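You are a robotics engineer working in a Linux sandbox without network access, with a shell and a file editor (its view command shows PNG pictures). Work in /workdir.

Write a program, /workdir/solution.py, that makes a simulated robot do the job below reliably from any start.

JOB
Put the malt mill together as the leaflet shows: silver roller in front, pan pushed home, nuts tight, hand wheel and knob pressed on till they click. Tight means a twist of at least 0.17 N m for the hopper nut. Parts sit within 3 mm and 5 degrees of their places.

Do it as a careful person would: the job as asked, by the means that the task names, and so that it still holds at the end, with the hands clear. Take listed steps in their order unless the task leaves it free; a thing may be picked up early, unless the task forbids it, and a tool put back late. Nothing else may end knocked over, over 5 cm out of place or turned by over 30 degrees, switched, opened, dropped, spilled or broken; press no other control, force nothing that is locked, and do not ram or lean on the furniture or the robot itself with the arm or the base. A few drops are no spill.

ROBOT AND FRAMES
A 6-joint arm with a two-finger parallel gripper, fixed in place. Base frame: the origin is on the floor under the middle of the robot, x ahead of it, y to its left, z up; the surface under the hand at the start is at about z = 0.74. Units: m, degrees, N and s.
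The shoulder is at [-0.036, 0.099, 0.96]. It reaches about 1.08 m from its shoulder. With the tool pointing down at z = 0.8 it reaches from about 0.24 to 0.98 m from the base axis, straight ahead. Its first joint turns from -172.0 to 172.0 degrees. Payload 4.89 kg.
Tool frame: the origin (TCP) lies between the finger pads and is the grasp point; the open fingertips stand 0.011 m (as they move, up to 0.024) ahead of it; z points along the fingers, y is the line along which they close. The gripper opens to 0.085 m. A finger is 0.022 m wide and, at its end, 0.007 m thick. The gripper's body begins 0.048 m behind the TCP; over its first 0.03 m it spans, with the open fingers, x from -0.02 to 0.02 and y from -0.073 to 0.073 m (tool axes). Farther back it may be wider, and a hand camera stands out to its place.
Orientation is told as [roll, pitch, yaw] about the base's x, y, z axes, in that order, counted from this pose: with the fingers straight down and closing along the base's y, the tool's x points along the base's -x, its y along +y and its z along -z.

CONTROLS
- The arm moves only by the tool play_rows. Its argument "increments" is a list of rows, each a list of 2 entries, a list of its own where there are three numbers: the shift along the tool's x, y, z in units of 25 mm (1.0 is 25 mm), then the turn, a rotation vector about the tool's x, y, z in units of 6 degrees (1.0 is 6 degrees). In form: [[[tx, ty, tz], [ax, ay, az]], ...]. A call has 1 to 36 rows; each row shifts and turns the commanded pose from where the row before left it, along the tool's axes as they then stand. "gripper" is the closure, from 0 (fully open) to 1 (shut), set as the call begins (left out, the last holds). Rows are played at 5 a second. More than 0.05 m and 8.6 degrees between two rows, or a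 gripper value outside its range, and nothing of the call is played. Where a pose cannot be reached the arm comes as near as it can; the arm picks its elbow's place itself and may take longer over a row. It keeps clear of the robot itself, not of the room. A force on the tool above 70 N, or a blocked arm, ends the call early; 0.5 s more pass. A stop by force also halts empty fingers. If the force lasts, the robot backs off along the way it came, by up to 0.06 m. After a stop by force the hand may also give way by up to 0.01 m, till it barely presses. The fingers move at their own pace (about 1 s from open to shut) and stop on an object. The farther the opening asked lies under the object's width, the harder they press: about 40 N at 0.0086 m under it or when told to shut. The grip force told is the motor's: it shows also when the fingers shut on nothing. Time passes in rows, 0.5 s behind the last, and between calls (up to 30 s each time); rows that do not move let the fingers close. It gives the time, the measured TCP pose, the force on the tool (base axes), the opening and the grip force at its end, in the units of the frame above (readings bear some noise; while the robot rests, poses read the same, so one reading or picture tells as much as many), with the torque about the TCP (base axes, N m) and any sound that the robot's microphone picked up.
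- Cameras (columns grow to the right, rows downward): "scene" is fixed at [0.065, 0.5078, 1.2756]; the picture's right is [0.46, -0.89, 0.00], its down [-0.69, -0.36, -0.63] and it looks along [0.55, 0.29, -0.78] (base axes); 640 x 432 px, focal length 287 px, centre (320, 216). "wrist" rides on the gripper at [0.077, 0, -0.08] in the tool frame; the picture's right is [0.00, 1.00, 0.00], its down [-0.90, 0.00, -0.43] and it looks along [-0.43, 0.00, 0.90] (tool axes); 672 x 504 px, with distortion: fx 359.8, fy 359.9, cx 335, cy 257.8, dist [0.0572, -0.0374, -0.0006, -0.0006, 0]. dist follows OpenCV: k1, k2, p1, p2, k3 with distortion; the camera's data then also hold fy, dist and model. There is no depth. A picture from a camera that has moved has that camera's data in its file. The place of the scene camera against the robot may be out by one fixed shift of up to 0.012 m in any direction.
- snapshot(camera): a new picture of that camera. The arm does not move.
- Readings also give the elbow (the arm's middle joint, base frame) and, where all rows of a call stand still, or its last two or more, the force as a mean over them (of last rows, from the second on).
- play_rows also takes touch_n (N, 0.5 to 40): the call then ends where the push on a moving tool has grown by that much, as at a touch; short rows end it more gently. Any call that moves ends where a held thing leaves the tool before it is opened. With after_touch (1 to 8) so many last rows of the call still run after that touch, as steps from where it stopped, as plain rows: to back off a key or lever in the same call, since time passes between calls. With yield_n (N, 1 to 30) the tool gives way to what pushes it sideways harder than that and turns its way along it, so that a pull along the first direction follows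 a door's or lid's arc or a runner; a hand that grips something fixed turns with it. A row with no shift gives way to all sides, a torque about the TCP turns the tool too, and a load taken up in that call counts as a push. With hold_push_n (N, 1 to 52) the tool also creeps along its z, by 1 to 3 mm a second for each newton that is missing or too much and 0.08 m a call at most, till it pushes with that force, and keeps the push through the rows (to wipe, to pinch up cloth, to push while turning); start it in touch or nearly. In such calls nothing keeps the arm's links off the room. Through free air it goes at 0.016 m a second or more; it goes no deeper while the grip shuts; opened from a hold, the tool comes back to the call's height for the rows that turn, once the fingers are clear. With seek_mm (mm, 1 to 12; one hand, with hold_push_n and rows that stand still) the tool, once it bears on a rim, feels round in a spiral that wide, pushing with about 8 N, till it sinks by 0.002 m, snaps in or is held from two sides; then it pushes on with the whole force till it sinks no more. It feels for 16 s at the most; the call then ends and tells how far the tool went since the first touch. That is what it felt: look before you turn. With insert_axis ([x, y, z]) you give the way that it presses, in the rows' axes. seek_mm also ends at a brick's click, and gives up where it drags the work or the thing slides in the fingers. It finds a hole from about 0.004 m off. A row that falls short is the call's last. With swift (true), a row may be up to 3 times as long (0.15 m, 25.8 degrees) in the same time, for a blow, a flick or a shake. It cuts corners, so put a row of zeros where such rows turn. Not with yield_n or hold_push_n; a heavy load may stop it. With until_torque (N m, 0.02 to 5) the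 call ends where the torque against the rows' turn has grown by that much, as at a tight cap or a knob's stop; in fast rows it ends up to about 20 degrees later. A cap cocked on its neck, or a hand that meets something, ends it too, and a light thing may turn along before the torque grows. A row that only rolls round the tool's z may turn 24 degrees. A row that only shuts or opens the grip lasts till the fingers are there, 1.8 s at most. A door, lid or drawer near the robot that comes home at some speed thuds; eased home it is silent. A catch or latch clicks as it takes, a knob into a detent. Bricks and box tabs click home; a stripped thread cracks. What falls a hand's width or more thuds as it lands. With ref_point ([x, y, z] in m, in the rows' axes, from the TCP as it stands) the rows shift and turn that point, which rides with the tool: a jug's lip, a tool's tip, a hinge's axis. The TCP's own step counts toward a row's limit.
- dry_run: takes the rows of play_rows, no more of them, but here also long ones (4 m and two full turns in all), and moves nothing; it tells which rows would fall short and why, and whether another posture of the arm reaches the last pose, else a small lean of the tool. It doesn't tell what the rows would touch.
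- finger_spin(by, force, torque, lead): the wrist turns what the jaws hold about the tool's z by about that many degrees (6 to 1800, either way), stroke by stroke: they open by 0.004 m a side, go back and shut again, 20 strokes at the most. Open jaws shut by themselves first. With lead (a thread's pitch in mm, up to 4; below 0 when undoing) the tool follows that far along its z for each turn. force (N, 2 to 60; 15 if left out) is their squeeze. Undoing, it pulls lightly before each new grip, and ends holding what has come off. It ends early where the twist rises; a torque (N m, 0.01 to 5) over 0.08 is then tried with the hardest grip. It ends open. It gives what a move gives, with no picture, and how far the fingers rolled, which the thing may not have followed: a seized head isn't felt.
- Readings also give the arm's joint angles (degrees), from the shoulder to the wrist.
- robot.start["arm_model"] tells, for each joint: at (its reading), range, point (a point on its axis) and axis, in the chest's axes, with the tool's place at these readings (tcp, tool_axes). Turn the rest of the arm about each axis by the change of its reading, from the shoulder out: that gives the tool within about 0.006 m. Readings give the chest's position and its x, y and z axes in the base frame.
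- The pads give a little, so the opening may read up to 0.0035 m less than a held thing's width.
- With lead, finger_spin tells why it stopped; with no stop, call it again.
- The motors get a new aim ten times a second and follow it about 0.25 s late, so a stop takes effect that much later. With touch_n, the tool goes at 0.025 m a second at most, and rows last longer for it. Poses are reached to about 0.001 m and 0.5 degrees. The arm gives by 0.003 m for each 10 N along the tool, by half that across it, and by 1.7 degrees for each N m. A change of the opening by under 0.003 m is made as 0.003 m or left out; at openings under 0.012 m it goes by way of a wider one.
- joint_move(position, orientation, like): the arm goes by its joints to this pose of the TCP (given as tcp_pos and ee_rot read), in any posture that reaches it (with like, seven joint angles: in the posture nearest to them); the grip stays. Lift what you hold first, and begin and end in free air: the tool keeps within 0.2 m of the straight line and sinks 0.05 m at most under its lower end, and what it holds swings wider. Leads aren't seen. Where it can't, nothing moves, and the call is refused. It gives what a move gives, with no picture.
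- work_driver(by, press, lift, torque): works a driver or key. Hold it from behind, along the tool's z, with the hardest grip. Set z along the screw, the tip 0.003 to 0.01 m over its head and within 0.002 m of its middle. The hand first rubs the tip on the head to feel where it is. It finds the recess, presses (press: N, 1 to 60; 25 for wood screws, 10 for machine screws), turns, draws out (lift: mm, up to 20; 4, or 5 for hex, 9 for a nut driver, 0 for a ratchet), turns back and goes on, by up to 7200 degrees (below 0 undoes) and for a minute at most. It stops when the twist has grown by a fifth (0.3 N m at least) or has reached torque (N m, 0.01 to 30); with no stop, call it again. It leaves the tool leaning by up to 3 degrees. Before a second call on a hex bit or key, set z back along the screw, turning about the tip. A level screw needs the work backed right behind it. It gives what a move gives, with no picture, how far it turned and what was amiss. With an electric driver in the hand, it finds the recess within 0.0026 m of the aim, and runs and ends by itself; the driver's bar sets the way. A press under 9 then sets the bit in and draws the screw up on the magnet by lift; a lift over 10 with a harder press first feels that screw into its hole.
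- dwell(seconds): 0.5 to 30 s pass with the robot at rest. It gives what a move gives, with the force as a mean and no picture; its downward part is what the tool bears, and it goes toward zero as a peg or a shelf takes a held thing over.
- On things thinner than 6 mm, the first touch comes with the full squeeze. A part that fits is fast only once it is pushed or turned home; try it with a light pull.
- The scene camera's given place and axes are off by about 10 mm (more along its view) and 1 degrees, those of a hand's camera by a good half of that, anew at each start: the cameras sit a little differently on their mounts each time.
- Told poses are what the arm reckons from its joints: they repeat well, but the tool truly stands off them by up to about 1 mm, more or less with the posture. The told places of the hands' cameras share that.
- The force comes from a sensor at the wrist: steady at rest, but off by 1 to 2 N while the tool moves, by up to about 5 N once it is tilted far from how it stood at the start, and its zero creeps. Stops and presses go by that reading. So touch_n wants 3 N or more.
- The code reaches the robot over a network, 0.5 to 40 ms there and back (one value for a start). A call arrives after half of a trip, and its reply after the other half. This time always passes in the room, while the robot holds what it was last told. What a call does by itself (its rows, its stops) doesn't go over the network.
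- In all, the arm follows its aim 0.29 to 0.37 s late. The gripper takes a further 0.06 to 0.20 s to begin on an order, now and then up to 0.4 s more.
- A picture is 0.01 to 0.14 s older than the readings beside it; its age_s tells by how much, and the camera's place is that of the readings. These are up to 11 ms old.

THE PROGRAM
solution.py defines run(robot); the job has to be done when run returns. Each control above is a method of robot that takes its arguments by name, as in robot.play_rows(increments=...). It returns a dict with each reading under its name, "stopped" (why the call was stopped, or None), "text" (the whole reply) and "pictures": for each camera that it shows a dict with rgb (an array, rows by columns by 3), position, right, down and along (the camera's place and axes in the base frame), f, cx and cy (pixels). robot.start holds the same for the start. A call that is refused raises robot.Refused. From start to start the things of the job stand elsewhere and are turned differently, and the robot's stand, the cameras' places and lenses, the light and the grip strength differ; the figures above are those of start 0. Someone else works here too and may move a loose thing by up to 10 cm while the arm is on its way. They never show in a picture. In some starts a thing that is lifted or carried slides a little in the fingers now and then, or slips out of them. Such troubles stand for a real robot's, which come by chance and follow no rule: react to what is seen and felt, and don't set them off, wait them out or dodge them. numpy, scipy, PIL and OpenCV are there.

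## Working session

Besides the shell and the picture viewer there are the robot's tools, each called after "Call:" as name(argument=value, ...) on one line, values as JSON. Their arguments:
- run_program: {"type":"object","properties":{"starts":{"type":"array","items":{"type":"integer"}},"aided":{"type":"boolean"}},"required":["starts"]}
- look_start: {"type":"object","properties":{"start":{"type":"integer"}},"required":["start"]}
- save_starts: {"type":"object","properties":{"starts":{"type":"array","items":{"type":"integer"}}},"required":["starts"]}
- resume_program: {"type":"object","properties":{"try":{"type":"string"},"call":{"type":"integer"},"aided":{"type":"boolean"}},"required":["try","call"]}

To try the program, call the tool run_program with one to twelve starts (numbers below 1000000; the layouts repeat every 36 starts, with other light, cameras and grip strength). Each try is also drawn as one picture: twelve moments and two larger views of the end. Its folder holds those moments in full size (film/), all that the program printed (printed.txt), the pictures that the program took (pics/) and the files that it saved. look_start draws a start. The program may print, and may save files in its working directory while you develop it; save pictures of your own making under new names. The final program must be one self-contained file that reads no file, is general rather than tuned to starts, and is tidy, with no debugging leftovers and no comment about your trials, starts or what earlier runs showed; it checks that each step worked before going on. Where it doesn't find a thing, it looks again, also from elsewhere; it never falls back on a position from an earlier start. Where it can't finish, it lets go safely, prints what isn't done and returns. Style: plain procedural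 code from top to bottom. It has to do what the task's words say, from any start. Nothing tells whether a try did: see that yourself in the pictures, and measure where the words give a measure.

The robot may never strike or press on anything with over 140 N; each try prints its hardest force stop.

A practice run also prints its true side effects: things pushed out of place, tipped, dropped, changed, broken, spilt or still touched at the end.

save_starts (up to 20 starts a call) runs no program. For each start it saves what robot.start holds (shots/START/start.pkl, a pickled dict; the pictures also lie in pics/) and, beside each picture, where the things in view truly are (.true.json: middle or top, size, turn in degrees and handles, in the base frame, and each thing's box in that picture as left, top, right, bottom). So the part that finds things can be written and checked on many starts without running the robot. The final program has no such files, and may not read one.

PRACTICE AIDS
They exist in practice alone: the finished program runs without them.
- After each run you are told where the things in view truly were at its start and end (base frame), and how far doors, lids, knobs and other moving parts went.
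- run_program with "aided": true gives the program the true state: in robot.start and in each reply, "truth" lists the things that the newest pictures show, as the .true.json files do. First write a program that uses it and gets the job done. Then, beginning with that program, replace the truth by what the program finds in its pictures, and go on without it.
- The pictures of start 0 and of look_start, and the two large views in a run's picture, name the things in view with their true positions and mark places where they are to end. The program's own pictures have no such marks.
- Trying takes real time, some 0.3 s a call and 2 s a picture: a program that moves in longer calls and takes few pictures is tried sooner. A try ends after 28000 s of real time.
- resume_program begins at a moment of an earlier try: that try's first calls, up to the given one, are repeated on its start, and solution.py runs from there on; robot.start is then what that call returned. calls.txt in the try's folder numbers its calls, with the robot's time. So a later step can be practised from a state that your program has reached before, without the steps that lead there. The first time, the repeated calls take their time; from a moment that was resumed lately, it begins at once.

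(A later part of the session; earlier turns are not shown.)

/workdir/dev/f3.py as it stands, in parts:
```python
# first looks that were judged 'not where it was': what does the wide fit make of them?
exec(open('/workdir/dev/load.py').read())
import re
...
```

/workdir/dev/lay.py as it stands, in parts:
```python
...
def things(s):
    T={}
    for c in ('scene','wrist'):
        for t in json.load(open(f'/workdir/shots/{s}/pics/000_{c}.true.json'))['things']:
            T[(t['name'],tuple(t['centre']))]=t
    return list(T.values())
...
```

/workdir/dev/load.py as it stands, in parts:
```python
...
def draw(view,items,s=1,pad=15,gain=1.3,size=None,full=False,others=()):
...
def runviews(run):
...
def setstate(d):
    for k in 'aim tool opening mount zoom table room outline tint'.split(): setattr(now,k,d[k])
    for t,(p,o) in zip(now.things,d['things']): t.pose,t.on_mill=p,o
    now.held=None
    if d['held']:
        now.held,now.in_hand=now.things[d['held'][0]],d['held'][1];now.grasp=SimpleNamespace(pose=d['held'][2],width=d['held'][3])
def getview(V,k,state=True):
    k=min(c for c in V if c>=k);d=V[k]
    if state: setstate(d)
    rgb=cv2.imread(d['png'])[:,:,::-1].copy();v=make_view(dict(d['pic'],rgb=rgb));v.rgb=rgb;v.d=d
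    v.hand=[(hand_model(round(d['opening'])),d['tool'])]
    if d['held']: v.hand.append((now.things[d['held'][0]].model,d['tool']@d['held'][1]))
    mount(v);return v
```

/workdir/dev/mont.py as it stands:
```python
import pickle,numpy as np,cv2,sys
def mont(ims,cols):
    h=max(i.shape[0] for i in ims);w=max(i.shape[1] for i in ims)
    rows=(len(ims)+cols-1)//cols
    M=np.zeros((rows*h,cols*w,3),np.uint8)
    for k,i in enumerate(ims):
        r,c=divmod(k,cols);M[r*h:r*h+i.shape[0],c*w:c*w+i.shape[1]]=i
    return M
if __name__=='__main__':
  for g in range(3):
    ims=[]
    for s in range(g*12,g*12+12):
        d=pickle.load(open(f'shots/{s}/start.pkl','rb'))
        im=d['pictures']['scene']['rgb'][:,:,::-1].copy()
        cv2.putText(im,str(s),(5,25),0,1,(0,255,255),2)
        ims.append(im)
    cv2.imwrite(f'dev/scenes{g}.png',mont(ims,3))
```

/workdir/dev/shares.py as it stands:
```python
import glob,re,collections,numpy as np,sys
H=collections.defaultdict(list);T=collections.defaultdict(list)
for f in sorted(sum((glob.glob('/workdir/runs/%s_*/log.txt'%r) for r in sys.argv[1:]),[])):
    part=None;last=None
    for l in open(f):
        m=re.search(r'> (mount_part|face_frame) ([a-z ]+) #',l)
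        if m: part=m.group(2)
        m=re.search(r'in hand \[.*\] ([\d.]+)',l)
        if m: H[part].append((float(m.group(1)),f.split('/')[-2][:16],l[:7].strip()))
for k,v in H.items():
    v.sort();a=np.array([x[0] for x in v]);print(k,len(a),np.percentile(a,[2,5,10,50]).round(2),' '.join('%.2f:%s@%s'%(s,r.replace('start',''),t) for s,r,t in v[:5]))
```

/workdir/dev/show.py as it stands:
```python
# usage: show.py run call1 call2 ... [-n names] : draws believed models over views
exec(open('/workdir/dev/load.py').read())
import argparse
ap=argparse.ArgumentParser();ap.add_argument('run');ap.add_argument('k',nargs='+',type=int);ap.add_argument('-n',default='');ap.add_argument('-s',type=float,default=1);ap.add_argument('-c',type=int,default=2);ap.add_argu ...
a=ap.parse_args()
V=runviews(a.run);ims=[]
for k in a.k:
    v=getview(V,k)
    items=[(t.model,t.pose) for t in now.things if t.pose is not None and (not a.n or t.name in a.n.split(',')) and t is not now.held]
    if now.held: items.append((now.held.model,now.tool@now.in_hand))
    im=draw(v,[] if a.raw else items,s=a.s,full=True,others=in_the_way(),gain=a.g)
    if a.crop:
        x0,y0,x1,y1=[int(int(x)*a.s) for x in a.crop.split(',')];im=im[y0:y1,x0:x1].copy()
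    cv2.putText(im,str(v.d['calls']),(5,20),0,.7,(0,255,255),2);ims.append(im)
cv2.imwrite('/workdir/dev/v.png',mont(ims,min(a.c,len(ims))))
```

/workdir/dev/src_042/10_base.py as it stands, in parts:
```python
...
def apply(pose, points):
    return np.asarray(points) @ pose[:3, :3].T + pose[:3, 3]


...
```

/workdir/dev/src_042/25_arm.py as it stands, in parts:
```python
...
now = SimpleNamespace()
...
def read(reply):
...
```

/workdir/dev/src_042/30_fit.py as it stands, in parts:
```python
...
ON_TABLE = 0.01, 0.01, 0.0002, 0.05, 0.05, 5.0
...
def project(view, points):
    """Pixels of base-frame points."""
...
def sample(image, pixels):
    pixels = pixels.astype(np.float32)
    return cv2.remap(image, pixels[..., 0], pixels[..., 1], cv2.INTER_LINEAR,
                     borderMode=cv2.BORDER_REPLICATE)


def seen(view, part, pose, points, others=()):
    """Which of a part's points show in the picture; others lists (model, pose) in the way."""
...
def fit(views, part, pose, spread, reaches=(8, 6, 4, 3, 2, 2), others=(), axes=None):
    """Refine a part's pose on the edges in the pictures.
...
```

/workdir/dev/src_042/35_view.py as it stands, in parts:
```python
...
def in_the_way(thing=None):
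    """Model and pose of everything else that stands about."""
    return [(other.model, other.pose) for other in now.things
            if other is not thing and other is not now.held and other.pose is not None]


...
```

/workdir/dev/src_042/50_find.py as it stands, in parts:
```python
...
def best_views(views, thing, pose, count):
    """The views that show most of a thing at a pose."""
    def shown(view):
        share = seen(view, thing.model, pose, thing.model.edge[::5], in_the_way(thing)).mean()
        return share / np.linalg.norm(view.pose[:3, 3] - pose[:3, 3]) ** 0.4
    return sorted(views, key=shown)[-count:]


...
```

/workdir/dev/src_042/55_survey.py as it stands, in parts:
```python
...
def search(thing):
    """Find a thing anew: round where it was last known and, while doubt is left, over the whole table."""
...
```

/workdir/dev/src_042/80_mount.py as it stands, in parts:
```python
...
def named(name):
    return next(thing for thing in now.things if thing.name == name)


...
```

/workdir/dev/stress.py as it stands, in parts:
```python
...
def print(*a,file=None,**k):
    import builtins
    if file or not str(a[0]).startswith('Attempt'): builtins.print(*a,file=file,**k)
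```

```bash
cd /workdir && cat dev/src/35_view.py; sed -n 95,233p dev/src/10_base.py; cat dev/dbg.py
```

```text
def outline(view, body, pose):
    """The convex outline of a solid in a picture, in sixteenths of a pixel, or None."""
    pixels = project(view, apply(pose, body.corners))
    pixels = pixels[pixels[:, 0] > -999]
    return cv2.convexHull((16 * pixels).astype(np.int32)) if len(pixels) > 2 else None


def silhouette(view, placed, grow=0):
    """A mask of the pixels that the (model, pose) pairs cover."""
    mask = np.zeros(view.smooth.shape[:2], np.uint8)
    for part, pose in placed:
        for body in part.solids:
            hull = outline(view, body, pose)
            if hull is not None:
                cv2.fillConvexPoly(mask, hull, 1, shift=4)
    return cv2.dilate(mask, np.ones((2 * grow + 1, 2 * grow + 1), np.uint8)) > 0


def make_view(picture):
    told = shift(*picture['position'])
    told[:3, :3] = Rotation.from_matrix(np.c_[picture['right'], picture['down'], picture['along']]).as_matrix()
    smooth = cv2.GaussianBlur(picture['rgb'].astype(np.float32), (0, 0), 0.6)
    grain = np.linalg.norm(np.diff(cv2.blur(smooth, (1, 3)), axis=1), axis=2)
    focal = np.array([picture['f'], picture.get('fy', picture['f'])], float)
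    return SimpleNamespace(told=told, pose=told, told_focal=focal, focal=focal, smooth=smooth,
                           centre=np.array([picture['cx'], picture['cy']], float),
                           dist=np.array(picture.get('dist', np.zeros(5)), float), hand=[],
                           free=np.ones(smooth.shape[:2], bool), noise=max(np.percentile(grain, 35), 0.5))


def mount(view):
    """Give a wrist view the camera's calibration."""
    view.pose, view.focal = view.told @ now.mount, view.told_focal * now.zoom


def look():
    """A picture from the wrist camera."""
    view = make_view(now.robot.snapshot(camera='wrist')['pictures']['wrist'])
    view.hand = [(hand_model(round(now.opening)), now.tool)]
    if now.held is not None:
        view.hand.append((now.held.model, now.tool @ now.in_hand))
    mount(view)
    return view


def in_the_way(thing=None):
    """Model and pose of everything else that stands about."""
    return [(other.model, other.pose) for other in now.things
            if other is not thing and other is not now.held and other.pose is not None]


def mill():
    """Model and pose of the frame and of all that is mounted on it."""
    return [(thing.model, thing.pose) for thing in now.things if thing.on_mill is not None and thing.pose is not None]


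def calibrate(views, reaches):
    """Fit the camera's mount and focal length together with the frame's place on the table."""
    frame = now.frame
    spread = np.r_[[0.008] * 3, [0.012] * 3, 0.003, 0.03, 0.03, 0.003, 0.1]
    for reach in reaches:
        known = np.r_[now.mount[:3, 3], np.radians(rotation_vector(now.mount)), now.zoom - 1,
                      0, 0, frame.pose[2, 3] - TABLE_HEIGHT, 0]
        matrix, vector = np.eye(11), -known / spread
        for view in views:
            mount(view)
            points, tangents = visible_edges(view, frame.model, frame.pose, in_the_way(frame))
            if len(points) > 15:
                pixels, normals, offsets, strength = measure_edges(view, frame.pose, points, tangents, reach)
                weights = 0.1 * edge_weights(view, offsets, strength, reach)
                placed = apply(frame.pose, points)
                jacobian = spread * np.c_[-edge_jacobian(view, placed, normals, view.pose),
                                          ((pixels - view.centre) * normals).sum(1),
                                          edge_jacobian(view, placed, normals, frame.pose)[:, [0, 1, 2, 5]]]
                matrix += jacobian.T @ (jacobian * weights[:, None])
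                vector += jacobian.T @ (weights * offsets)
        step = np.linalg.solve(matrix, vector) * spread
        now.mount, now.zoom = now.mount @ twist(step[:6]), now.zoom + step[6]
        frame.pose = frame.pose @ twist(np.r_[step[7:10], 0, 0, step[10]])
    now.table = frame.pose[2, 3]
    for view in views:
        mount(view)
def box(xs, ys, zs, colour):
    return solid([(x, y, z) for x in xs for y in ys for z in zs], colour)


def bounding_box(solids):
    corners = np.vstack([body.corners for body in solids]) / MM
    return box(*zip(corners.min(0), corners.max(0)), None)


def slab(half_x, half_y, zs, cut, colour):
    """A centred plate whose four corners are cut off."""
    corner = [(half_x - cut, half_y), (half_x, half_y - cut)]
    return solid([(i * x, j * y, z) for x, y in corner for i in (-1, 1) for j in (-1, 1) for z in zs], colour)


def lathe(profile, colour, place=None):
    """A convex solid of revolution about z; profile lists (radius, height)."""
    place = np.eye(4) if place is None else place
    angles = np.linspace(0, 2 * np.pi, 24, endpoint=False)
    corners = [(r * np.cos(a), r * np.sin(a), z) for r, z in profile for a in angles]
    body = solid(apply(place, np.array(corners) * MM) / MM, colour)
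    body.edges, body.profile, body.place = [], np.array(profile, float) * MM, place
    return body


def moved(body, pose):
    if body.profile is None:
        return solid(apply(pose, body.corners) / MM, body.colour)
    return lathe(body.profile / MM, body.colour, pose @ body.place)


def ring(radius, place):
    """Points and tangents along a circle about the z axis of a pose."""
    angles = np.linspace(0, 2 * np.pi, int(np.clip(radius / MM * 3, 14, 90)), endpoint=False)
    spokes = np.c_[np.cos(angles), np.sin(angles), 0 * angles]
    return apply(place, radius * spokes), np.cross(EZ, spokes) @ place[:3, :3].T


def along_line(a, b, spacing=2.5 * MM):
    """Points and tangents along an edge, short of its ends."""
    count = int(np.linalg.norm(b - a) / spacing)
    share = (np.arange(count)[:, None] + 0.5) / max(count, 1)
    return a + share * (b - a), np.tile(unit(b - a), (count, 1))


def depth_outside(body, points):
    return (points @ body.planes[:, :3].T + body.planes[:, 3]).max(axis=1)


def distance_outside(body, points):
    """A close lower bound of the distance from a solid; negative inside it."""
    depth = depth_outside(body, points)
    from_box = np.linalg.norm(points - np.clip(points, body.low, body.high), axis=1)
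    return np.where(depth > 0, np.maximum(depth, from_box), depth)


def outer_edges(solids):
    """Points and tangents along the edges that stand out of a union of solids."""
    lines = [along_line(a, b) for body in solids for a, b in body.edges]
    lines += [ring(r, body.place @ shift(z=z)) for body in solids if body.profile is not None
              for r, z in body.profile]
    points, tangents = np.hsplit(np.vstack([np.hstack(edge) for edge in lines]), 2)
    across = unit(np.cross(tangents, (0.31, 0.52, 0.8)))
    buried = np.zeros(len(points))
    for a in np.linspace(0, 2 * np.pi, 24, endpoint=False):
        probes = points + 0.6 * MM * (np.cos(a) * across + np.sin(a) * np.cross(tangents, across))
        buried += np.min([depth_outside(body, probes) for body in solids], axis=0) < 1e-7
    keep = np.flatnonzero(buried < 10.5)
    keep = keep[np.unique((points[keep] / (1.2 * MM)).round(), axis=0, return_index=True)[1]]
    return np.c_[points[keep], tangents[keep]]


def model(solids, holes=()):
    """A part: convex solids, points on its edges and coloured points on its faces."""
    faces, colours, weights = [], [], []
    for body in solids:
        points = surface_points(body)
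        for other in solids:
            if other is not body:
                points = points[depth_outside(other, points) > 0.2 * MM]
        faces.append(points)
        colours += [COLOURS.index(body.colour)] * len(points)
        weights += [max(len(points), 1) ** -0.5] * len(points)
    edges = np.vstack([outer_edges(solids)] + [
        np.hstack(ring(radius * MM, shift(*np.array(centre) * MM))) for centre, radius in holes])
    corners = np.vstack([body.corners for body in solids])
    return SimpleNamespace(solids=solids, edge=edges[:, :3], tangent=edges[:, 3:], bound=bounding_box(solids),
                           face=np.vstack(faces), colour=np.array(colours), weight=np.array(weights),
                           corners=corners[ConvexHull(corners).vertices],
                           skin=np.vstack([surface_points(body, (30 / np.ptp(corners, axis=0).max()) ** 2)
                                           for body in solids]),
                           middle=(corners.min(0) + corners.max(0)) / 2,
                           size=corners.max(0) - corners.min(0))


def surface_points(body, density=1 / (4 * MM) ** 2):
    hull = ConvexHull(body.corners)
    triangles = body.corners[hull.simplices]
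    sides = triangles[:, 1:] - triangles[:, :1]
    area = np.linalg.norm(np.cross(sides[:, 0], sides[:, 1]), axis=1) / 2
    count = int(np.clip(area.sum() * density, 20, 400))
    index = np.arange(count) + 0.5
    chosen = np.searchsorted(np.cumsum(area) / area.sum(), index / count)
    weights = np.c_[index * 0.7548777 % 1, index * 0.5698403 % 1]
    weights = np.where(weights.sum(1, keepdims=True) > 1, 1 - weights, weights)
    return triangles[chosen, 0] + np.einsum('nk,nkd->nd', weights, sides[chosen])


def hidden(solids, points, eye, margin=-0.25 * MM):
    """Which points have one of the solids, grown by the margin, between them and the eye."""
    blocked = np.zeros(len(points), bool)
    for body in solids:
        at_point = points @ body.planes[:, :3].T + body.planes[:, 3] - margin
        at_eye = body.planes[:, :3] @ eye + body.planes[:, 3] - margin
        rate = at_eye - at_point
        rate[np.abs(rate) < 1e-12] = 1e-12
        crossing = -at_point / rate
        enter = np.where(rate < 0, crossing, 0).max(axis=1)
        leave = np.where(rate > 0, crossing, 1).min(axis=1)
        blocked |= np.maximum(enter, 0) < np.minimum(leave, 1)
    return blocked


def outline_of_round_solids(part, eye):
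    """Points and tangents along the lines where the line of sight grazes a round solid."""
    lines = [np.zeros((0, 6))]
    for body in part.solids:
        if body.profile is None:
            continue
        local = apply(inverse(body.place), eye)
        for (r0, z0), (r1, z1) in zip(body.profile[:-1], body.profile[1:]):
            if abs(r1 - r0) > 1e-6 or np.hypot(*local[:2]) < 1.2 * r0:
                continue
            for side in (-1, 1):
                a = np.arctan2(local[1], local[0]) + side * np.arccos(r0 / np.hypot(*local[:2]))
                ends = [(r0 * np.cos(a), r0 * np.sin(a), z) for z in (z0, z1)]
                lines.append(np.hstack(along_line(*apply(body.place, ends), 1.5 * MM)))
    return np.vstack(lines)



import pickle as _pk, time as _tm, re as _re
_log=open('log.txt','w',buffering=1); _vf=open('views.pkl','wb')
def LOG(*a): print('%6.1f'%now.reply['time_s'],*a,file=_log)
def _r(x,n=1): return np.round(np.asarray(x,float),n).tolist()
def _d(a,b):
    d=inverse(a)@b; return _r(np.r_[d[:3,3]/MM,rotation_vector(d)])
def _m(a,b,t):
    m=shift(*t.model.middle); return _d(a@m,b@m)
def _state():
    return dict(calls=now.robot.n,aim=now.aim,tool=now.tool,opening=now.opening,mount=now.mount,zoom=now.zoom,table=now.table,room=now.room,outline=now.outline,tint=now.tint,
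        held=None if now.held is None else ([t is now.held for t in now.things].index(True),now.in_hand,now.grasp.pose,now.grasp.width),things=[(t.pose,t.on_mill) for t in now.things])
class _Rob:
    def __init__(s,r): s.r=r; s.start=r.start; s.Refused=r.Refused; s.n=0
    def __getattr__(s,k):
        def f(**a):
            o=getattr(s.r,k)(**a); s.n+=1
            if k=='snapshot':
                p=o['pictures'][a['camera']]
                _pk.dump(dict(_state(),pic={x:y for x,y in p.items() if x!='rgb'},truth=o.get('truth')),_vf); _vf.flush()
                LOG('#%d'%s.n,'look')
            else:
                opts={x:y for x,y in a.items() if x!='increments'}
                extra={x:y for x,y in o.items() if x not in ('stopped','text','time_s','tcp_pos','ee_rot','force','torque','grip_width','finger_force','joint angles','elbow',"joints allow a turn about the tool's z of",'mean force','truth','pictures','chest position','chest axes') and not x.startswith('stop')}
                if (opts and (set(opts)-{'gripper','until_torque'})) or o.get('stopped') or extra:
                    print('%6.1f'%o['time_s'],'#%d'%s.n,len(a.get('increments',[])),{x:(_r(y,2) if not isinstance(y,bool) else y) for x,y in opts.items()},'F',_r(o['force']),'w',round(o['grip_width']*1e3,1),_short(o.get('stopped')),extra or '',file=_log)
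            return o
        return f
_fit=fit
def fit(views,part,pose,spread,*a,**k):
    p,s=_fit(views,part,pose,spread,*a,**k)
    if spread is ON_TABLE and s>0.5:
        t=([t for t in now.things if t.model is part]+[now.frame])[0]; LOG('   fit',t.name,_m(pose,p,t),'%.2f'%s)
    return p,s
def _wrap(name):
    g=globals()[name]
    def f(*a,**k):
        LOG('>',name,*[x.name for x in a if hasattr(x,'name')],'#%d'%now.robot.n,'cpu %.0f'%_tm.process_time())
        if name in('mount_part','face_frame'): _pk.dump(_state(),open('state_%d.pkl'%now.robot.n,'wb'))
        return g(*a,**k)
    globals()[name]=f
for _n in 'take release set_down line_up mount_part face_frame search find_mill clear_hand plan_shift seek withdraw examine'.split(): _wrap(_n)
_take=take
def take(p):
    if hasattr(p,'place'): LOG('SHIFT',p.thing.name,'w',p.grasp.width if p.grasp.pose is p.grasp.square else -p.grasp.width,'to tilt %.0f'%tilt_of(most_upright(p.thing,p.goal)))
    _take(p)
_search=search
def search(thing):
    _search(thing)
    LOG('FOUND',thing.name,_r(apply(inverse(now.frame.pose)@thing.pose,thing.model.middle)/MM,0),'tilt %.0f'%tilt_of(most_upright(thing,thing.pose)))
_said=set()
def _short(t):
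    if not t: return ''
    k=_re.sub(r'[-\d.]+','',t)
    if k in _said: return t[:18]+t[22:45]
    _said.add(k); return t
def _restore(robot,path):
    now.robot, now.heard, now.held, now.views = robot, '', None, []
    now.frame, now.parts, now.rest = mill_frame(), mill_parts(), new_thing('rest', rest_model(), HALF_TURNS)
    now.things = [now.frame] + now.parts + [now.rest, new_thing('leaflet', leaflet_model())]
    now.chance=np.random.default_rng(0); now.mishaps=[]; read(robot.start); d=_pk.load(open(path,'rb'))
    for k in 'aim mount zoom table room outline tint'.split(): setattr(now,k,d[k])
    for t,(p,o) in zip(now.things,d['things']): t.pose,t.on_mill=p,o
    robot.n=d['calls']
_run=run
def run(robot):
    _run(_Rob(robot))
    LOG('END cpu %.0f'%_tm.process_time(),'#%d'%now.robot.n,'mount',_d(np.eye(4),now.mount),'%.4f %.4f'%(now.zoom,now.table))
```

```bash
cd /workdir && cat > dev/rs.py <<'EOF'
# shares at reach_for's looks, from the logs
import glob,re,collections,numpy as np,sys
A=collections.defaultdict(list);B=collections.defaultdict(list);S=collections.defaultdict(list)
for f in sorted(sum((glob.glob('/workdir/runs/%s_*/log.txt'%r) for r in sys.argv[1:]),[])):
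    L=open(f).read().split('\n');run=f.split('/')[-2].replace('start','')
    for i,l in enumerate(L):
        if '> take' in l:
            k=0;got={}
            for m in L[i+1:i+60]:
                if ' look' in m: k+=1
                q=re.search(r'   fit ([a-z ]+) \[.*\] ([\d.]+)',m)
                if q and k in(1,2): got[k]=(q.group(1),max(float(q.group(2)),got.get(k,(0,0))[1]))
                if k>2 or 'TROUBLE' in m or '> ' in m: break
            if 1 in got:
                A[got[1][0]].append((got[1][1],run))
        q=re.search(r'seated ([a-z ]+) \[.*\] ([\d.]+)',l)
        if q: S[q.group(1)].append((float(q.group(2)),run))
for name,H in ('reach',A),('seated',S):
  print(name)
  for k,v in H.items():
    v.sort();a=np.array([x[0] for x in v]);print(' ',k,len(a),np.percentile(a,[2,5,10,50]).round(2),' '.join('%.2f:%s'%x for x in v[:6]))
EOF
python3 dev/rs.py 036 037 038 039 040 041 042 043; python3 dev/shares.py 036 037 038 039 040 041 042 043; ls runs | cut -c1-3 | sort | uniq -c | tail -12; du -sh runs
```

```text
reach
  pan 99 [0.65 0.67 0.71 0.79] 0.61:040_119 0.64:040_98 0.65:043_2016 0.66:037_110 0.67:037_116 0.67:040_95
  black roller 92 [0.57 0.62 0.7  0.83] 0.55:038_81 0.55:041_815554 0.58:043_2016 0.60:040_96 0.61:041_735876 0.62:040_97
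  silver roller 89 [0.64 0.67 0.72 0.84] 0.59:040_120 0.60:043_2016 0.65:042_900228 0.66:037_113 0.67:039_94 0.68:043_2016
  keeper 202 [0.9  0.91 0.93 0.96] 0.85:043_2020 0.86:043_2021 0.88:037_112 0.89:037_112 0.90:037_112 0.90:037_112
  hopper 129 [0.66 0.71 0.78 0.88] 0.59:043_2016 0.63:043_2016 0.63:043_2016 0.69:043_2016 0.70:043_2016 0.71:043_2016
  nut 174 [0.73 0.74 0.76 0.81] 0.69:039_87 0.70:039_78 0.72:040_124 0.73:040_120 0.74:037_110 0.74:038_71
  guard 93 [0.78 0.82 0.84 0.93] 0.54:042_44512 0.77:037_110 0.78:039_93 0.80:041_302402 0.82:037_110 0.82:039_93
  lid 88 [0.61 0.69 0.79 0.89] 0.56:037_110 0.59:042_172822 0.62:042_936937 0.67:038_74 0.67:043_2018 0.72:042_900228
  knob 96 [0.68 0.72 0.74 0.82] 0.65:037_102 0.67:040_98 0.68:042_692926 0.71:037_110 0.71:042_782991 0.72:040_124
  frame 73 [0.8  0.83 0.83 0.89] 0.78:043_2016 0.79:043_2018 0.81:037_110 0.82:041_735876 0.83:037_114 0.83:038_78
  hand wheel 111 [0.58 0.79 0.81 0.87] 0.52:043_2015 0.57:043_2015 0.58:043_2015 0.60:043_2015 0.76:040_98 0.79:037_110
seated
  pan 80 [0.6  0.63 0.65 0.75] 0.59:037_110 0.59:040_120 0.60:041_302402 0.61:043_2016 0.63:042_970673 0.63:043_2014
  black roller 80 [0.61 0.66 0.71 0.8 ] 0.59:040_98 0.60:043_2018 0.61:043_2018 0.62:040_124 0.66:037_116 0.69:042_692926
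  silver roller 78 [0.88 0.92 0.94 1.  ] 0.57:043_2016 0.86:042_782991 0.90:040_96 0.91:039_94 0.92:040_121 0.92:040_124
  keeper 150 [0.85 0.87 0.89 0.93] 0.84:038_79 0.85:037_110 0.85:038_79 0.85:043_2016 0.86:039_83 0.86:042_677955
  hopper 74 [0.84 0.85 0.87 0.9 ] 0.84:040_124 0.84:043_2018 0.85:037_110 0.85:041_302402 0.85:042_900228 0.86:040_95
  nut 146 [0.73 0.75 0.75 0.81] 0.67:039_90 0.70:038_72 0.70:043_2019 0.73:040_96 0.73:042_692926 0.74:041_626359
  guard 73 [0.67 0.7  0.75 0.85] 0.66:040_95 0.67:042_900228 0.68:038_76 0.69:041_302402 0.71:043_2021 0.72:038_73
  lid 129 [0.78 0.81 0.83 0.89] 0.76:041_735876 0.78:037_110 0.78:038_73 0.78:043_2018 0.81:039_93 0.81:040_124
  knob 72 [0.77 0.8  0.8  0.85] 0.76:043_2018 0.77:041_770250 0.78:037_110 0.79:042_172822 0.80:039_87 0.80:039_94
  hand wheel 72 [0.74 0.76 0.77 0.83] 0.71:043_2018 0.74:038_73 0.75:041_302402 0.75:042_782991 0.76:038_71 0.76:041_35312
pan 181 [0.61 0.65 0.68 0.77] 0.47:039_86@208.3 0.51:041_302402@154.4 0.56:043_2016@128.1 0.59:041_735876@139.4 0.62:039_78@120.0
black roller 179 [0.6  0.78 0.8  0.89] 0.49:041_815554@192.1 0.50:041_815554@233.9 0.56:041_815554@199.4 0.59:041_815554@267.4 0.61:040_97@183.7
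silver roller 167 [0.71 0.75 0.77 0.84] 0.65:041_735876@256.3 0.68:040_124@239.3 0.70:040_121@224.7 0.70:043_2016@1050.8 0.73:042_172822@222.6
keeper 353 [0.87 0.9  0.94 0.98] 0.77:037_112@520.8 0.81:037_112@909.1 0.83:037_112@454.3 0.84:037_110@443.7 0.84:043_2021@591.4
hopper 195 [0.66 0.71 0.76 0.86] 0.11:043_2016@1236.3 0.63:043_2016@1226.0 0.64:041_35312@348.7 0.64:043_2012@696.0 0.66:039_93@360.7
nut 317 [0.73 0.76 0.78 0.85] 0.67:043_2020@869.0 0.68:043_2015@692.2 0.69:038_76@703.4 0.69:040_124@485.6 0.70:039_86@900.7
guard 170 [0.73 0.77 0.79 0.87] 0.69:037_110@1447.1 0.71:039_94@1032.9 0.71:042_172822@1042.8 0.73:040_95@810.6 0.74:042_900228@1047.1
lid 173 [0.6  0.66 0.7  0.87] 0.52:041_873893@1054.7 0.55:040_121@961.6 0.57:043_2018@1573.3 0.59:041_735876@1021.8 0.61:037_115@1263.4
knob 174 [0.74 0.79 0.8  0.88] 0.49:040_125@1288.1 0.69:037_102@1667.5 0.73:042_782991@1034.7 0.74:042_782991@1116.0 0.75:042_172822@1193.7
frame 74 [0.58 0.68 0.72 0.81] 0.28:038_82@129.4 0.50:038_80@82.9 0.67:039_78@85.6 0.67:043_2012@86.0 0.68:042_970673@98.1
hand wheel 182 [0.66 0.7  0.74 0.87] 0.19:041_939104@1085.9 0.34:041_939104@1055.1 0.34:041_939104@1060.0 0.66:040_98@1166.4 0.66:043_2015@2144.0
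     12 030
     12 031
     12 032
     12 035
      2 036
     12 037
     12 038
     12 039
     12 040
     12 041
     12 042
     12 043
11G	runs
```

```bash
cd /workdir && cat > dev/shade.py <<'EOF'
exec(open('/workdir/dev/load.py').read())
import os,re,collections
def shade(views,thing,pose):
    part=thing.model;drum=np.abs(part.face[:,0])<0.0275
    out=[]
    for v in views:
        shown=seen(v,part,pose,part.face,in_the_way(thing))
        g=sample(v.smooth,project(v,apply(pose,part.face))[:,None])[:,0].mean(axis=1)
        if (shown&drum).sum()>15 and (shown&~drum).sum()>15: out.append(np.median(g[shown&drum])/np.median(g[shown&~drum]))
    return out
R=collections.defaultdict(list);SH=collections.defaultdict(list)
for folder in sorted(sum((glob.glob('/workdir/runs/%s_*'%r) for r in sys.argv[1:]),[])):
    run=folder.split('/')[-1]
    try: V=runviews(run+'/')
    except Exception as e: print(run,e);continue
    L_=open(folder+'/log.txt').read().split('\n')
    keys=sorted(V)
    # survey views with the state after the survey
    first=[int(re.search(r'#(\d+)',l).group(1)) for l in L_ if '> face_frame' in l][0]
    k0=min(k for k in keys if k>first)
    if 'png' not in V[keys[0]]: continue
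    setstate(V[k0]);
    views=[getview(V,k,False) for k in keys if k<=first]
    for t in now.parts[1:3]:
        if t.pose is None: continue
        R[t.name,'survey each']+=[(x,run) for x in shade(views,t,t.pose)]
        R[t.name,'survey best3']+=[(np.median(shade(best_views(views,t,t.pose,3),t,t.pose)),run)]
    for i,l in enumerate(L_):
        m=re.search(r'> mount_part (\w+ roller) #(\d+)',l)
        if m and '> take' in L_[i+2]:
            ks=[k for k in keys if k>int(m.group(2))][:2]
            for j,k in enumerate(ks):
                v=getview(V,k);t=named(m.group(1))
                if t.pose is None or now.held is not None: continue
                p,s=fit([v],t.model,t.pose,ON_TABLE,(8,6,4,3,2,2) if j==0 else (4,3,2),in_the_way(t))
                SH[t.name,j].append((s,run+'#%d'%k))
                R[t.name,'look%d'%j]+=[(x,run+'#%d'%k) for x in shade([v],t,p)]
for H in R,SH:
  for k,v in sorted(H.items()):
    v.sort();a=np.array([x[0] for x in v]);print(k,len(a),np.percentile(a,[2,10,50,90,98]).round(2),' '.join('%.2f:%s'%(x,r.replace('start','')) for x,r in v[:4]+v[-3:]))
EOF
time python3 dev/shade.py 039 040 041 042 043
```

```text
('black roller', 'look0') 68 [0.41 0.43 0.46 0.51 0.76] 0.40:041_815554#75 0.41:040_99#55 0.41:043_2018#80 0.42:040_119#93 0.75:043_2018#172 0.77:043_2016#147 1.20:043_2016#226
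('black roller', 'look1') 67 [0.34 0.35 0.38 0.47 0.52] 0.33:041_735876#83 0.34:042_692926#75 0.34:039_78#73 0.34:042_96127#98 0.51:043_2018#176 0.53:043_2022#147 1.02:043_2016#232
('black roller', 'survey best3') 60 [0.41 0.42 0.45 0.49 0.51] 0.40:040_125 0.41:041_939104 0.41:040_99 0.42:041_770250 0.51:042_677955 0.51:041_876100 0.52:039_92
('black roller', 'survey each') 489 [0.37 0.41 0.46 0.53 0.62] 0.23:040_99 0.27:043_2014 0.29:041_424014 0.31:041_770250 0.81:040_125 0.84:039_89 0.92:040_98
('silver roller', 'look0') 65 [1.02 1.07 1.11 1.18 1.21] 0.52:043_2016#248 1.01:041_424014#89 1.03:041_815554#184 1.05:042_309686#125 1.21:039_94#117 1.21:043_2020#107 1.23:040_99#99
('silver roller', 'look1') 65 [0.84 0.9  0.94 1.03 1.12] 0.43:043_2016#253 0.84:039_78#89 0.85:042_96127#118 0.86:041_815554#189 1.10:040_120#106 1.12:039_94#121 1.19:042_900228#106
('silver roller', 'survey best3') 60 [0.98 1.03 1.08 1.11 1.12] 0.97:043_2016 0.98:043_2014 1.00:041_735876 1.01:042_970673 1.11:039_93 1.13:040_96 1.13:040_120
('silver roller', 'survey each') 499 [0.89 1.   1.07 1.12 1.15] 0.75:041_876100 0.82:043_2013 0.84:043_2022 0.85:041_916451 1.18:042_573237 1.21:041_770250 1.21:041_550365
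('black roller', 0) 68 [0.37 0.5  0.81 0.89 0.9 ] 0.23:043_2016#147 0.36:041_815554#75 0.39:042_900228#82 0.39:039_84#73 0.90:041_815554#162 0.90:040_99#55 0.91:039_90#75
('black roller', 1) 68 [0.46 0.71 0.84 0.9  0.93] 0.43:040_124#73 0.45:043_2016#109 0.49:039_84#77 0.53:041_815554#80 0.93:041_424014#75 0.93:043_2022#82 0.94:043_2015#77
('silver roller', 0) 67 [0.41 0.59 0.82 0.89 0.97] 0.34:041_815554#184 0.38:039_78#86 0.46:041_424014#89 0.48:039_84#183 0.92:040_99#74 1.00:043_2012#164 1.00:043_2019#257
('silver roller', 1) 67 [0.38 0.73 0.86 0.9  0.92] 0.28:039_78#89 0.30:039_84#187 0.54:039_94#79 0.56:041_815554#189 0.92:043_2017#97 0.92:040_99#102 0.99:043_2012#170
real	0m58.732s
user	0m55.634s
sys	0m0.483s
```

```bash
cd /workdir && grep -n "STRESS\|DROP\|TROUBLE\|FOUND\|examine " runs/043_start2014/log.txt | head -20 | cut -c1-160; cat dev/stress.py; ls runs/043_start2014/film | head -20
```

```text
176: 208.4 DROP black roller 20 32
177: 208.4 TROUBLE black roller [25.0, 38.0, 173.0] dropped
369: 347.5 TROUBLE black roller [-105.0, -224.0, 390.0] the black roller was not found
520: 472.5 TROUBLE black roller [-106.0, -225.0, 390.0] the black roller was not found
675: 600.6 TROUBLE black roller [-106.0, -227.0, 390.0] the black roller was not found
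827: 722.2 TROUBLE black roller [-106.0, -228.0, 390.0] the black roller was not found
975: 845.7 TROUBLE black roller [-107.0, -229.0, 390.0] the black roller was not found
1126: 969.3 TROUBLE black roller [-108.0, -231.0, 391.0] the black roller was not found
1275:1092.5 TROUBLE black roller [-108.0, -232.0, 390.0] the black roller was not found
1421:1216.4 TROUBLE black roller [-109.0, -234.0, 390.0] the black roller was not found
1565:1342.6 TROUBLE black roller [-109.0, -235.0, 391.0] the black roller was not found
1715:1464.4 TROUBLE black roller [-110.0, -237.0, 390.0] the black roller was not found
1855:1584.5 TROUBLE black roller [-109.0, -238.0, 390.0] the black roller was not found

# dev only: lets parts fall on purpose to exercise the recovery
_travel=travel; _dropped=[]; _rng=None
def travel(goal, opening=None):
    global _rng
    if _rng is None: _rng=np.random.default_rng(int(abs(now.robot.start['tcp_pos'][0])*1e4)+SEED)
    h=now.held
    if h is not None and h is not now.frame and not any(h is d for d in _dropped):
        _dropped.append(h)
        legs=route(goal,now.opening,0.016) or route(goal,now.opening,0.006)
        if legs and _rng.random()<RATE:
            poses=[now.aim]
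            for leg in legs:
                if len(leg) > 1 or not np.allclose(poses[-1], leg[0], atol=1e-5): poses += thinned(poses[-1], leg) + [leg[-1]] * 2
            cut=int(_rng.integers(2,max(3,min(len(poses)-3,34))))
            if play(poses[1:cut]):
                play(poses[cut:cut+4],gripper=closure(now.grasp.width+10))
                set_fingers(max(now.grasp.width-10,0))
            LOG('DROP',h.name,cut,len(poses))
            raise Failed('dropped')
    return _travel(goal,opening)
SEED,RATE=3,0.35
def print(*a,file=None,**k):
    import builtins
    if file or not str(a[0]).startswith('Attempt'): builtins.print(*a,file=file,**k)
00_0s.png
01_47s.png
02_93s.png
03_122s.png
04_188s.png
05_289s.png
06_469s.png
07_667s.png
08_1002s.png
09_1186s.png
10_1386s.png
11_1618s.png
```

View /workdir/runs/043_start2014/film.png

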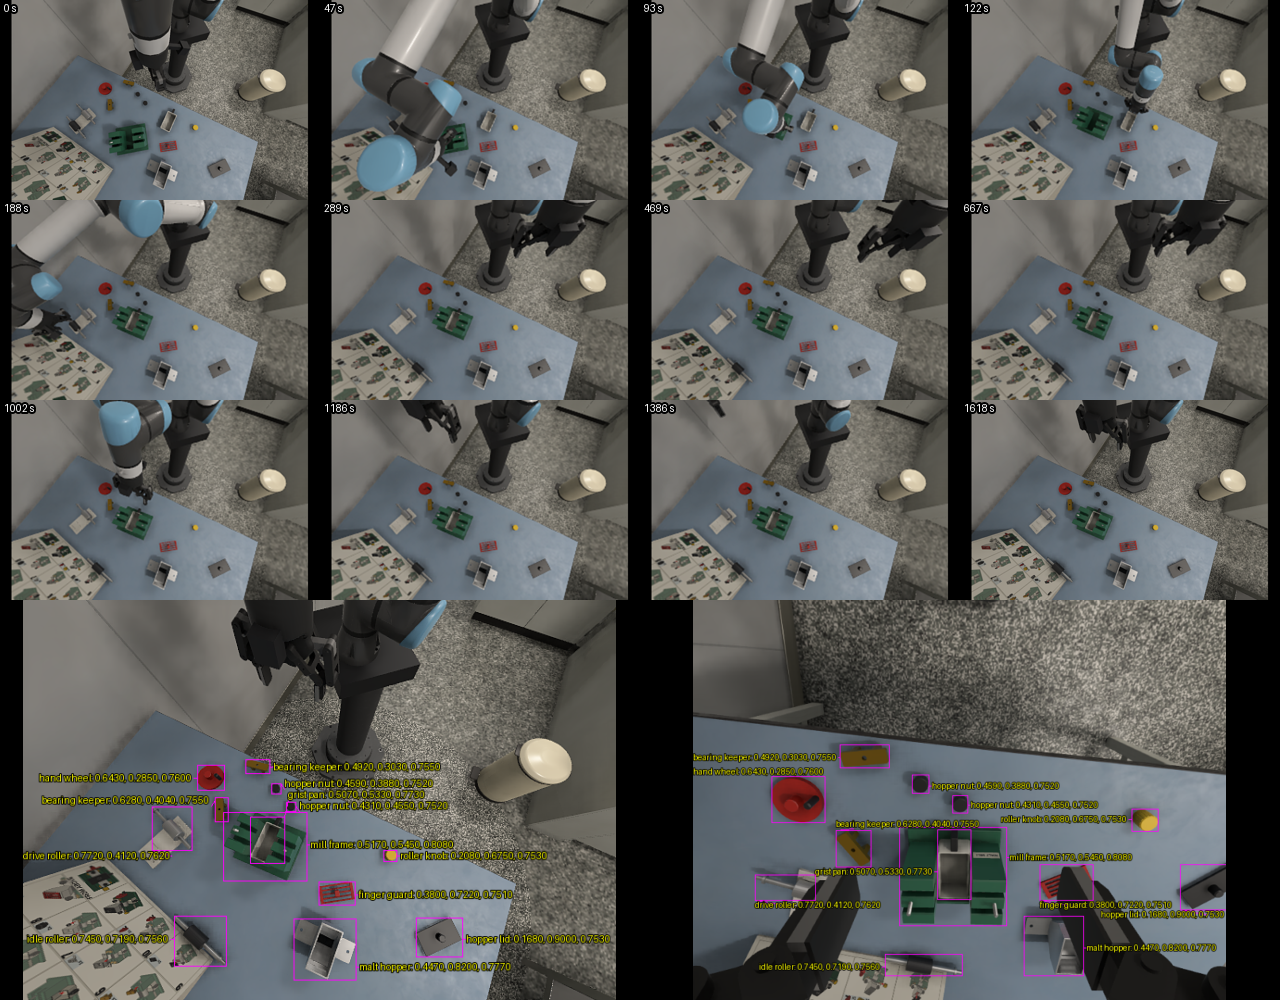

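```bash
cd /workdir && sed -n 176,369p runs/043_start2014/log.txt | grep -v "odd \|   fit " | grep "black roller\|look\|>" | cut -c1-170 | head -90; python3 dev/show.py 043_start2014/ 125 135 137 139 -n "leaflet" -c 2 -s 1.1
```

```text
 208.4 DROP black roller 20 32
 208.4 TROUBLE black roller [25.0, 38.0, 173.0] dropped
 208.4 > clear_hand #93 cpu 33
 212.0 > find_mill #94 cpu 33
 218.3 #97 look
 218.3 > search black roller #97 cpu 34
 221.8 #99 look
 225.3 #101 look
 228.7 #103 look
 228.7        black roller 0.34 0.25 [810.0, 473.0, 739.0] -143
 228.7        black roller 0.30 0.28 [832.0, 496.0, 749.0] -147
 228.7        black roller 0.27 0.23 [802.0, 449.0, 746.0] -143
 228.7        black roller 0.27 0.24 [800.0, 461.0, 742.0] -160
 228.7        black roller 0.26 0.22 [825.0, 450.0, 737.0] -141
 228.7        black roller 0.26 0.22 [818.0, 500.0, 748.0] -123
 228.7        black roller 0.25 0.26 [817.0, 505.0, 744.0] 82
 228.7        black roller 0.25 0.21 [833.0, 500.0, 743.0] -120
 228.7        black roller 0.25 0.17 [729.0, 392.0, 731.0] 17
 228.7        black roller 0.23 0.15 [718.0, 411.0, 735.0] 41
 228.7        black roller 0.21 0.24 [833.0, 434.0, 734.0] -166
 228.7       stray black roller [400.0, 718.0, 750.0] 0.13
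 228.7       stray black roller [836.0, 786.0, 750.0] 0.08
 228.7       stray black roller [616.0, 402.0, 750.0] 0.08
 228.7       stray black roller [684.0, 286.0, 750.0] 0.06
 228.7       stray black roller [488.0, 318.0, 750.0] 0.06
 228.7       stray black roller [584.0, 446.0, 858.0] 0.05
 228.7       poses black roller [0.0, 0.0, 0.0, 0.0, 0.0] 0.00 [-13.0, 21.0, 76.0] share 0.41 tilt 7
 228.7       poses black roller [0.47, 0.45, 0.42, 0.42, 0.41] 0.00 [-225.0, 39.0, 13.0] share 0.39 tilt 45
 228.7       poses black roller [0.0, 0.0, 0.0, 0.0, 0.0] 0.00 [149.0, 369.0, 28.0] share 0.00 tilt 21
 228.7       poses black roller [0.28, 0.27, 0.24, 0.24, 0.23] 0.27 [182.0, -50.0, 18.0] share 0.22 tilt 105
 228.7       poses black roller [0.2, 0.19, 0.18, 0.17, 0.17] 0.24 [214.0, -104.0, 29.0] share 0.20 tilt 52
 228.7       poses black roller [0.42, 0.38, 0.36, 0.35, 0.31] 0.41 [111.0, -188.0, 65.0] share 0.36 tilt 47
 228.7       poses black roller [0.28, 0.26, 0.23, 0.23, 0.23] 0.34 [78.0, -65.0, 94.0] share 0.30 tilt 119
 258.6 #105 look
 262.0 #107 look
 265.3 #109 look
 269.2 #111 look
 273.4 #113 look
 277.6 #115 look
 281.4 #117 look
 285.2 #119 look
 288.9 #121 look
 288.9        black roller 0.38 0.31 [832.0, 438.0, 734.0] -150
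 288.9        black roller 0.38 0.27 [849.0, 463.0, 749.0] -167
 288.9        black roller 0.38 0.25 [862.0, 454.0, 741.0] -153
 288.9        black roller 0.38 0.26 [831.0, 494.0, 753.0] -147
 288.9        black roller 0.36 0.26 [822.0, 443.0, 744.0] -164
 288.9        black roller 0.35 0.23 [811.0, 470.0, 740.0] -143
 288.9        black roller 0.35 0.26 [880.0, 471.0, 743.0] 177
 288.9        black roller 0.34 0.37 [884.0, 456.0, 735.0] -150
 288.9        black roller 0.34 0.30 [887.0, 447.0, 744.0] 172
 288.9        black roller 0.33 0.29 [810.0, 406.0, 741.0] 79
 288.9        black roller 0.31 0.23 [815.0, 386.0, 738.0] 95
 288.9        black roller 0.30 0.29 [876.0, 439.0, 740.0] 0
 288.9        black roller 0.29 0.27 [841.0, 511.0, 742.0] -102
 288.9       stray black roller [753.0, 713.0, 750.0] 0.50
 288.9       stray black roller [553.0, 601.0, 918.0] 0.16
 288.9       poses black roller [0.0, 0.0, 0.0, 0.0, 0.0] 0.00 [8.0, 21.0, 73.0] share 0.38 tilt 9
 288.9       poses black roller [0.0, 0.0, 0.0, 0.0, 0.0] 0.00 [65.0, 292.0, 14.0] share 0.64 tilt 170
 288.9       poses black roller [0.0, 0.0, 0.0, 0.0, 0.0] 0.00 [9.0, 101.0, 161.0] share 0.21 tilt 97
 317.3 #123 look
 320.7 #125 look
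 324.0 #127 look
 327.9 #129 look
 332.3 #131 look
 336.2 #133 look
 340.0 #135 look
 343.8 #137 look
 347.5 #139 look
 347.5        black roller 0.42 0.32 [852.0, 461.0, 749.0] -169
 347.5        black roller 0.41 0.23 [871.0, 458.0, 738.0] -148
 347.5        black roller 0.40 0.28 [856.0, 479.0, 740.0] -167
 347.5        black roller 0.40 0.27 [836.0, 488.0, 743.0] -129
 347.5        black roller 0.39 0.26 [862.0, 449.0, 749.0] -153
 347.5        black roller 0.37 0.28 [832.0, 436.0, 733.0] -163
 347.5        black roller 0.37 0.33 [880.0, 455.0, 736.0] -147
 347.5        black roller 0.35 0.21 [801.0, 455.0, 748.0] -147
 347.5        black roller 0.35 0.21 [810.0, 436.0, 751.0] -153
 347.5        black roller 0.34 0.25 [840.0, 510.0, 741.0] -100
 347.5        black roller 0.33 0.32 [811.0, 408.0, 740.0] 77
 347.5        black roller 0.30 0.22 [822.0, 380.0, 736.0] 95
 347.5       stray black roller [581.0, 481.0, 750.0] 0.11
 347.5       stray black roller [429.0, 789.0, 750.0] 0.07
 347.5       stray black roller [481.0, 297.0, 750.0] 0.06
 347.5       stray black roller [505.0, 577.0, 810.0] 0.05
 347.5       stray black roller [669.0, 253.0, 750.0] 0.05
 347.5       poses black roller [0.0, 0.0, 0.0, 0.0, 0.0] 0.00 [-11.0, 20.0, 74.0] share 0.38 tilt 2
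 347.5       poses black roller [0.26, 0.0, 0.0, 0.0, 0.0] 0.00 [97.0, -9.0, 37.0] share 0.21 tilt 31
 347.5       poses black roller [0.35, 0.35, 0.34, 0.34, 0.31] 0.37 [-224.0, 94.0, 40.0] share 0.33 tilt 47
 347.5       poses black roller [0.38, 0.38, 0.35, 0.35, 0.34] 0.37 [129.0, -219.0, 86.0] share 0.30 tilt 77
```

```bash
cd /workdir && python3 dev/show.py 043_start2014/ 113 115 117 131 133 135 -n "leaflet" -c 3 -s 0.9
```

```text
(no output)
```

View /workdir/dev/v.png

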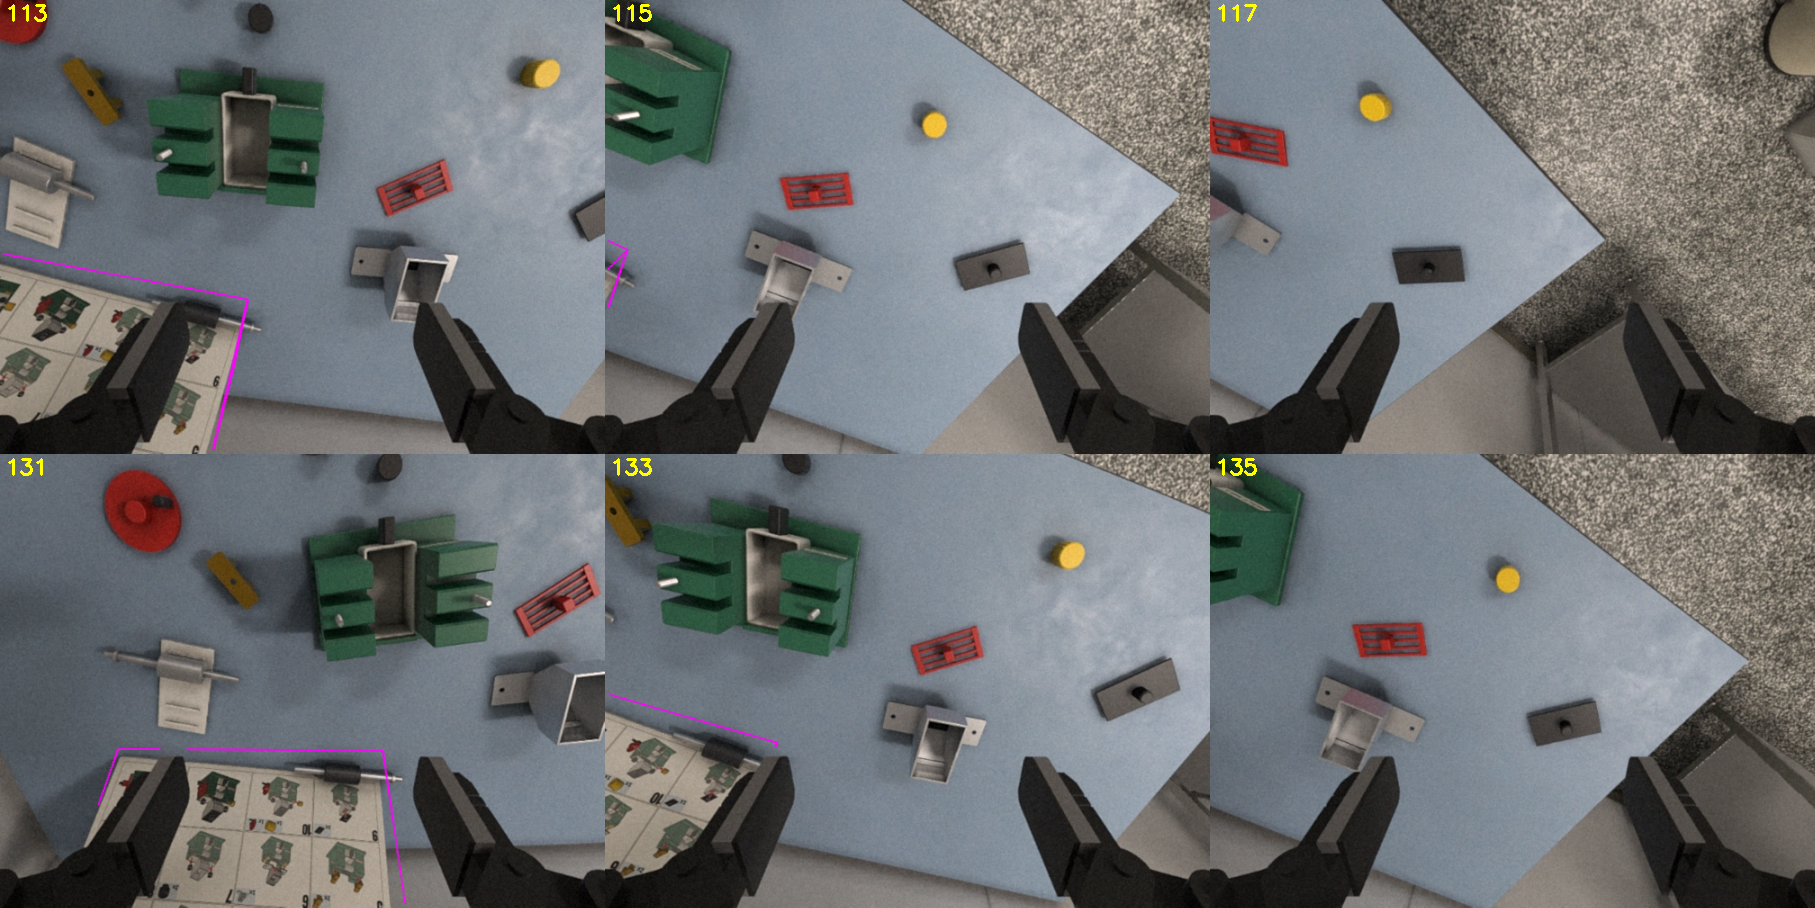

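```bash
cd /workdir && grep -n "leaflet" runs/043_start2014/log.txt | cut -c1-150 | head -20; cat > /tmp/a.py <<'EOF'
exec(open('/workdir/dev/load.py').read())
ims=[]
for run,ks in ('043_start2014/',(11,13,113)),('043_start2016/',(11,13,171)),('043_start2013/',(9,11,13)):
    V=runviews(run);setstate(V[min(k for k in V if k>60)])
    for k in ks:
        v=getview(V,k,False);t=now.things[-1]
        ims.append(draw(v,[(t.model,t.pose)],full=True,s=0.9))
cv2.imwrite('/workdir/dev/v.png',mont(ims,3))
EOF
python3 /tmp/a.py
```

```text
12:  30.4        leaflet 0.81 1.00 [826.0, 583.0, 746.0] -48
13:  30.4       odd leaflet [0.69]
14:  30.4    fit leaflet [0.1, -2.4, 0.4, 0.0, -0.0, -0.0] 0.84
22:  60.7        leaflet 0.80 0.96 [824.0, 582.0, 745.0] -48
23:  60.7       odd leaflet [0.92]
24:  60.7    fit leaflet [0.2, -2.0, 0.5, -0.0, 0.0, -0.2] 0.74
```

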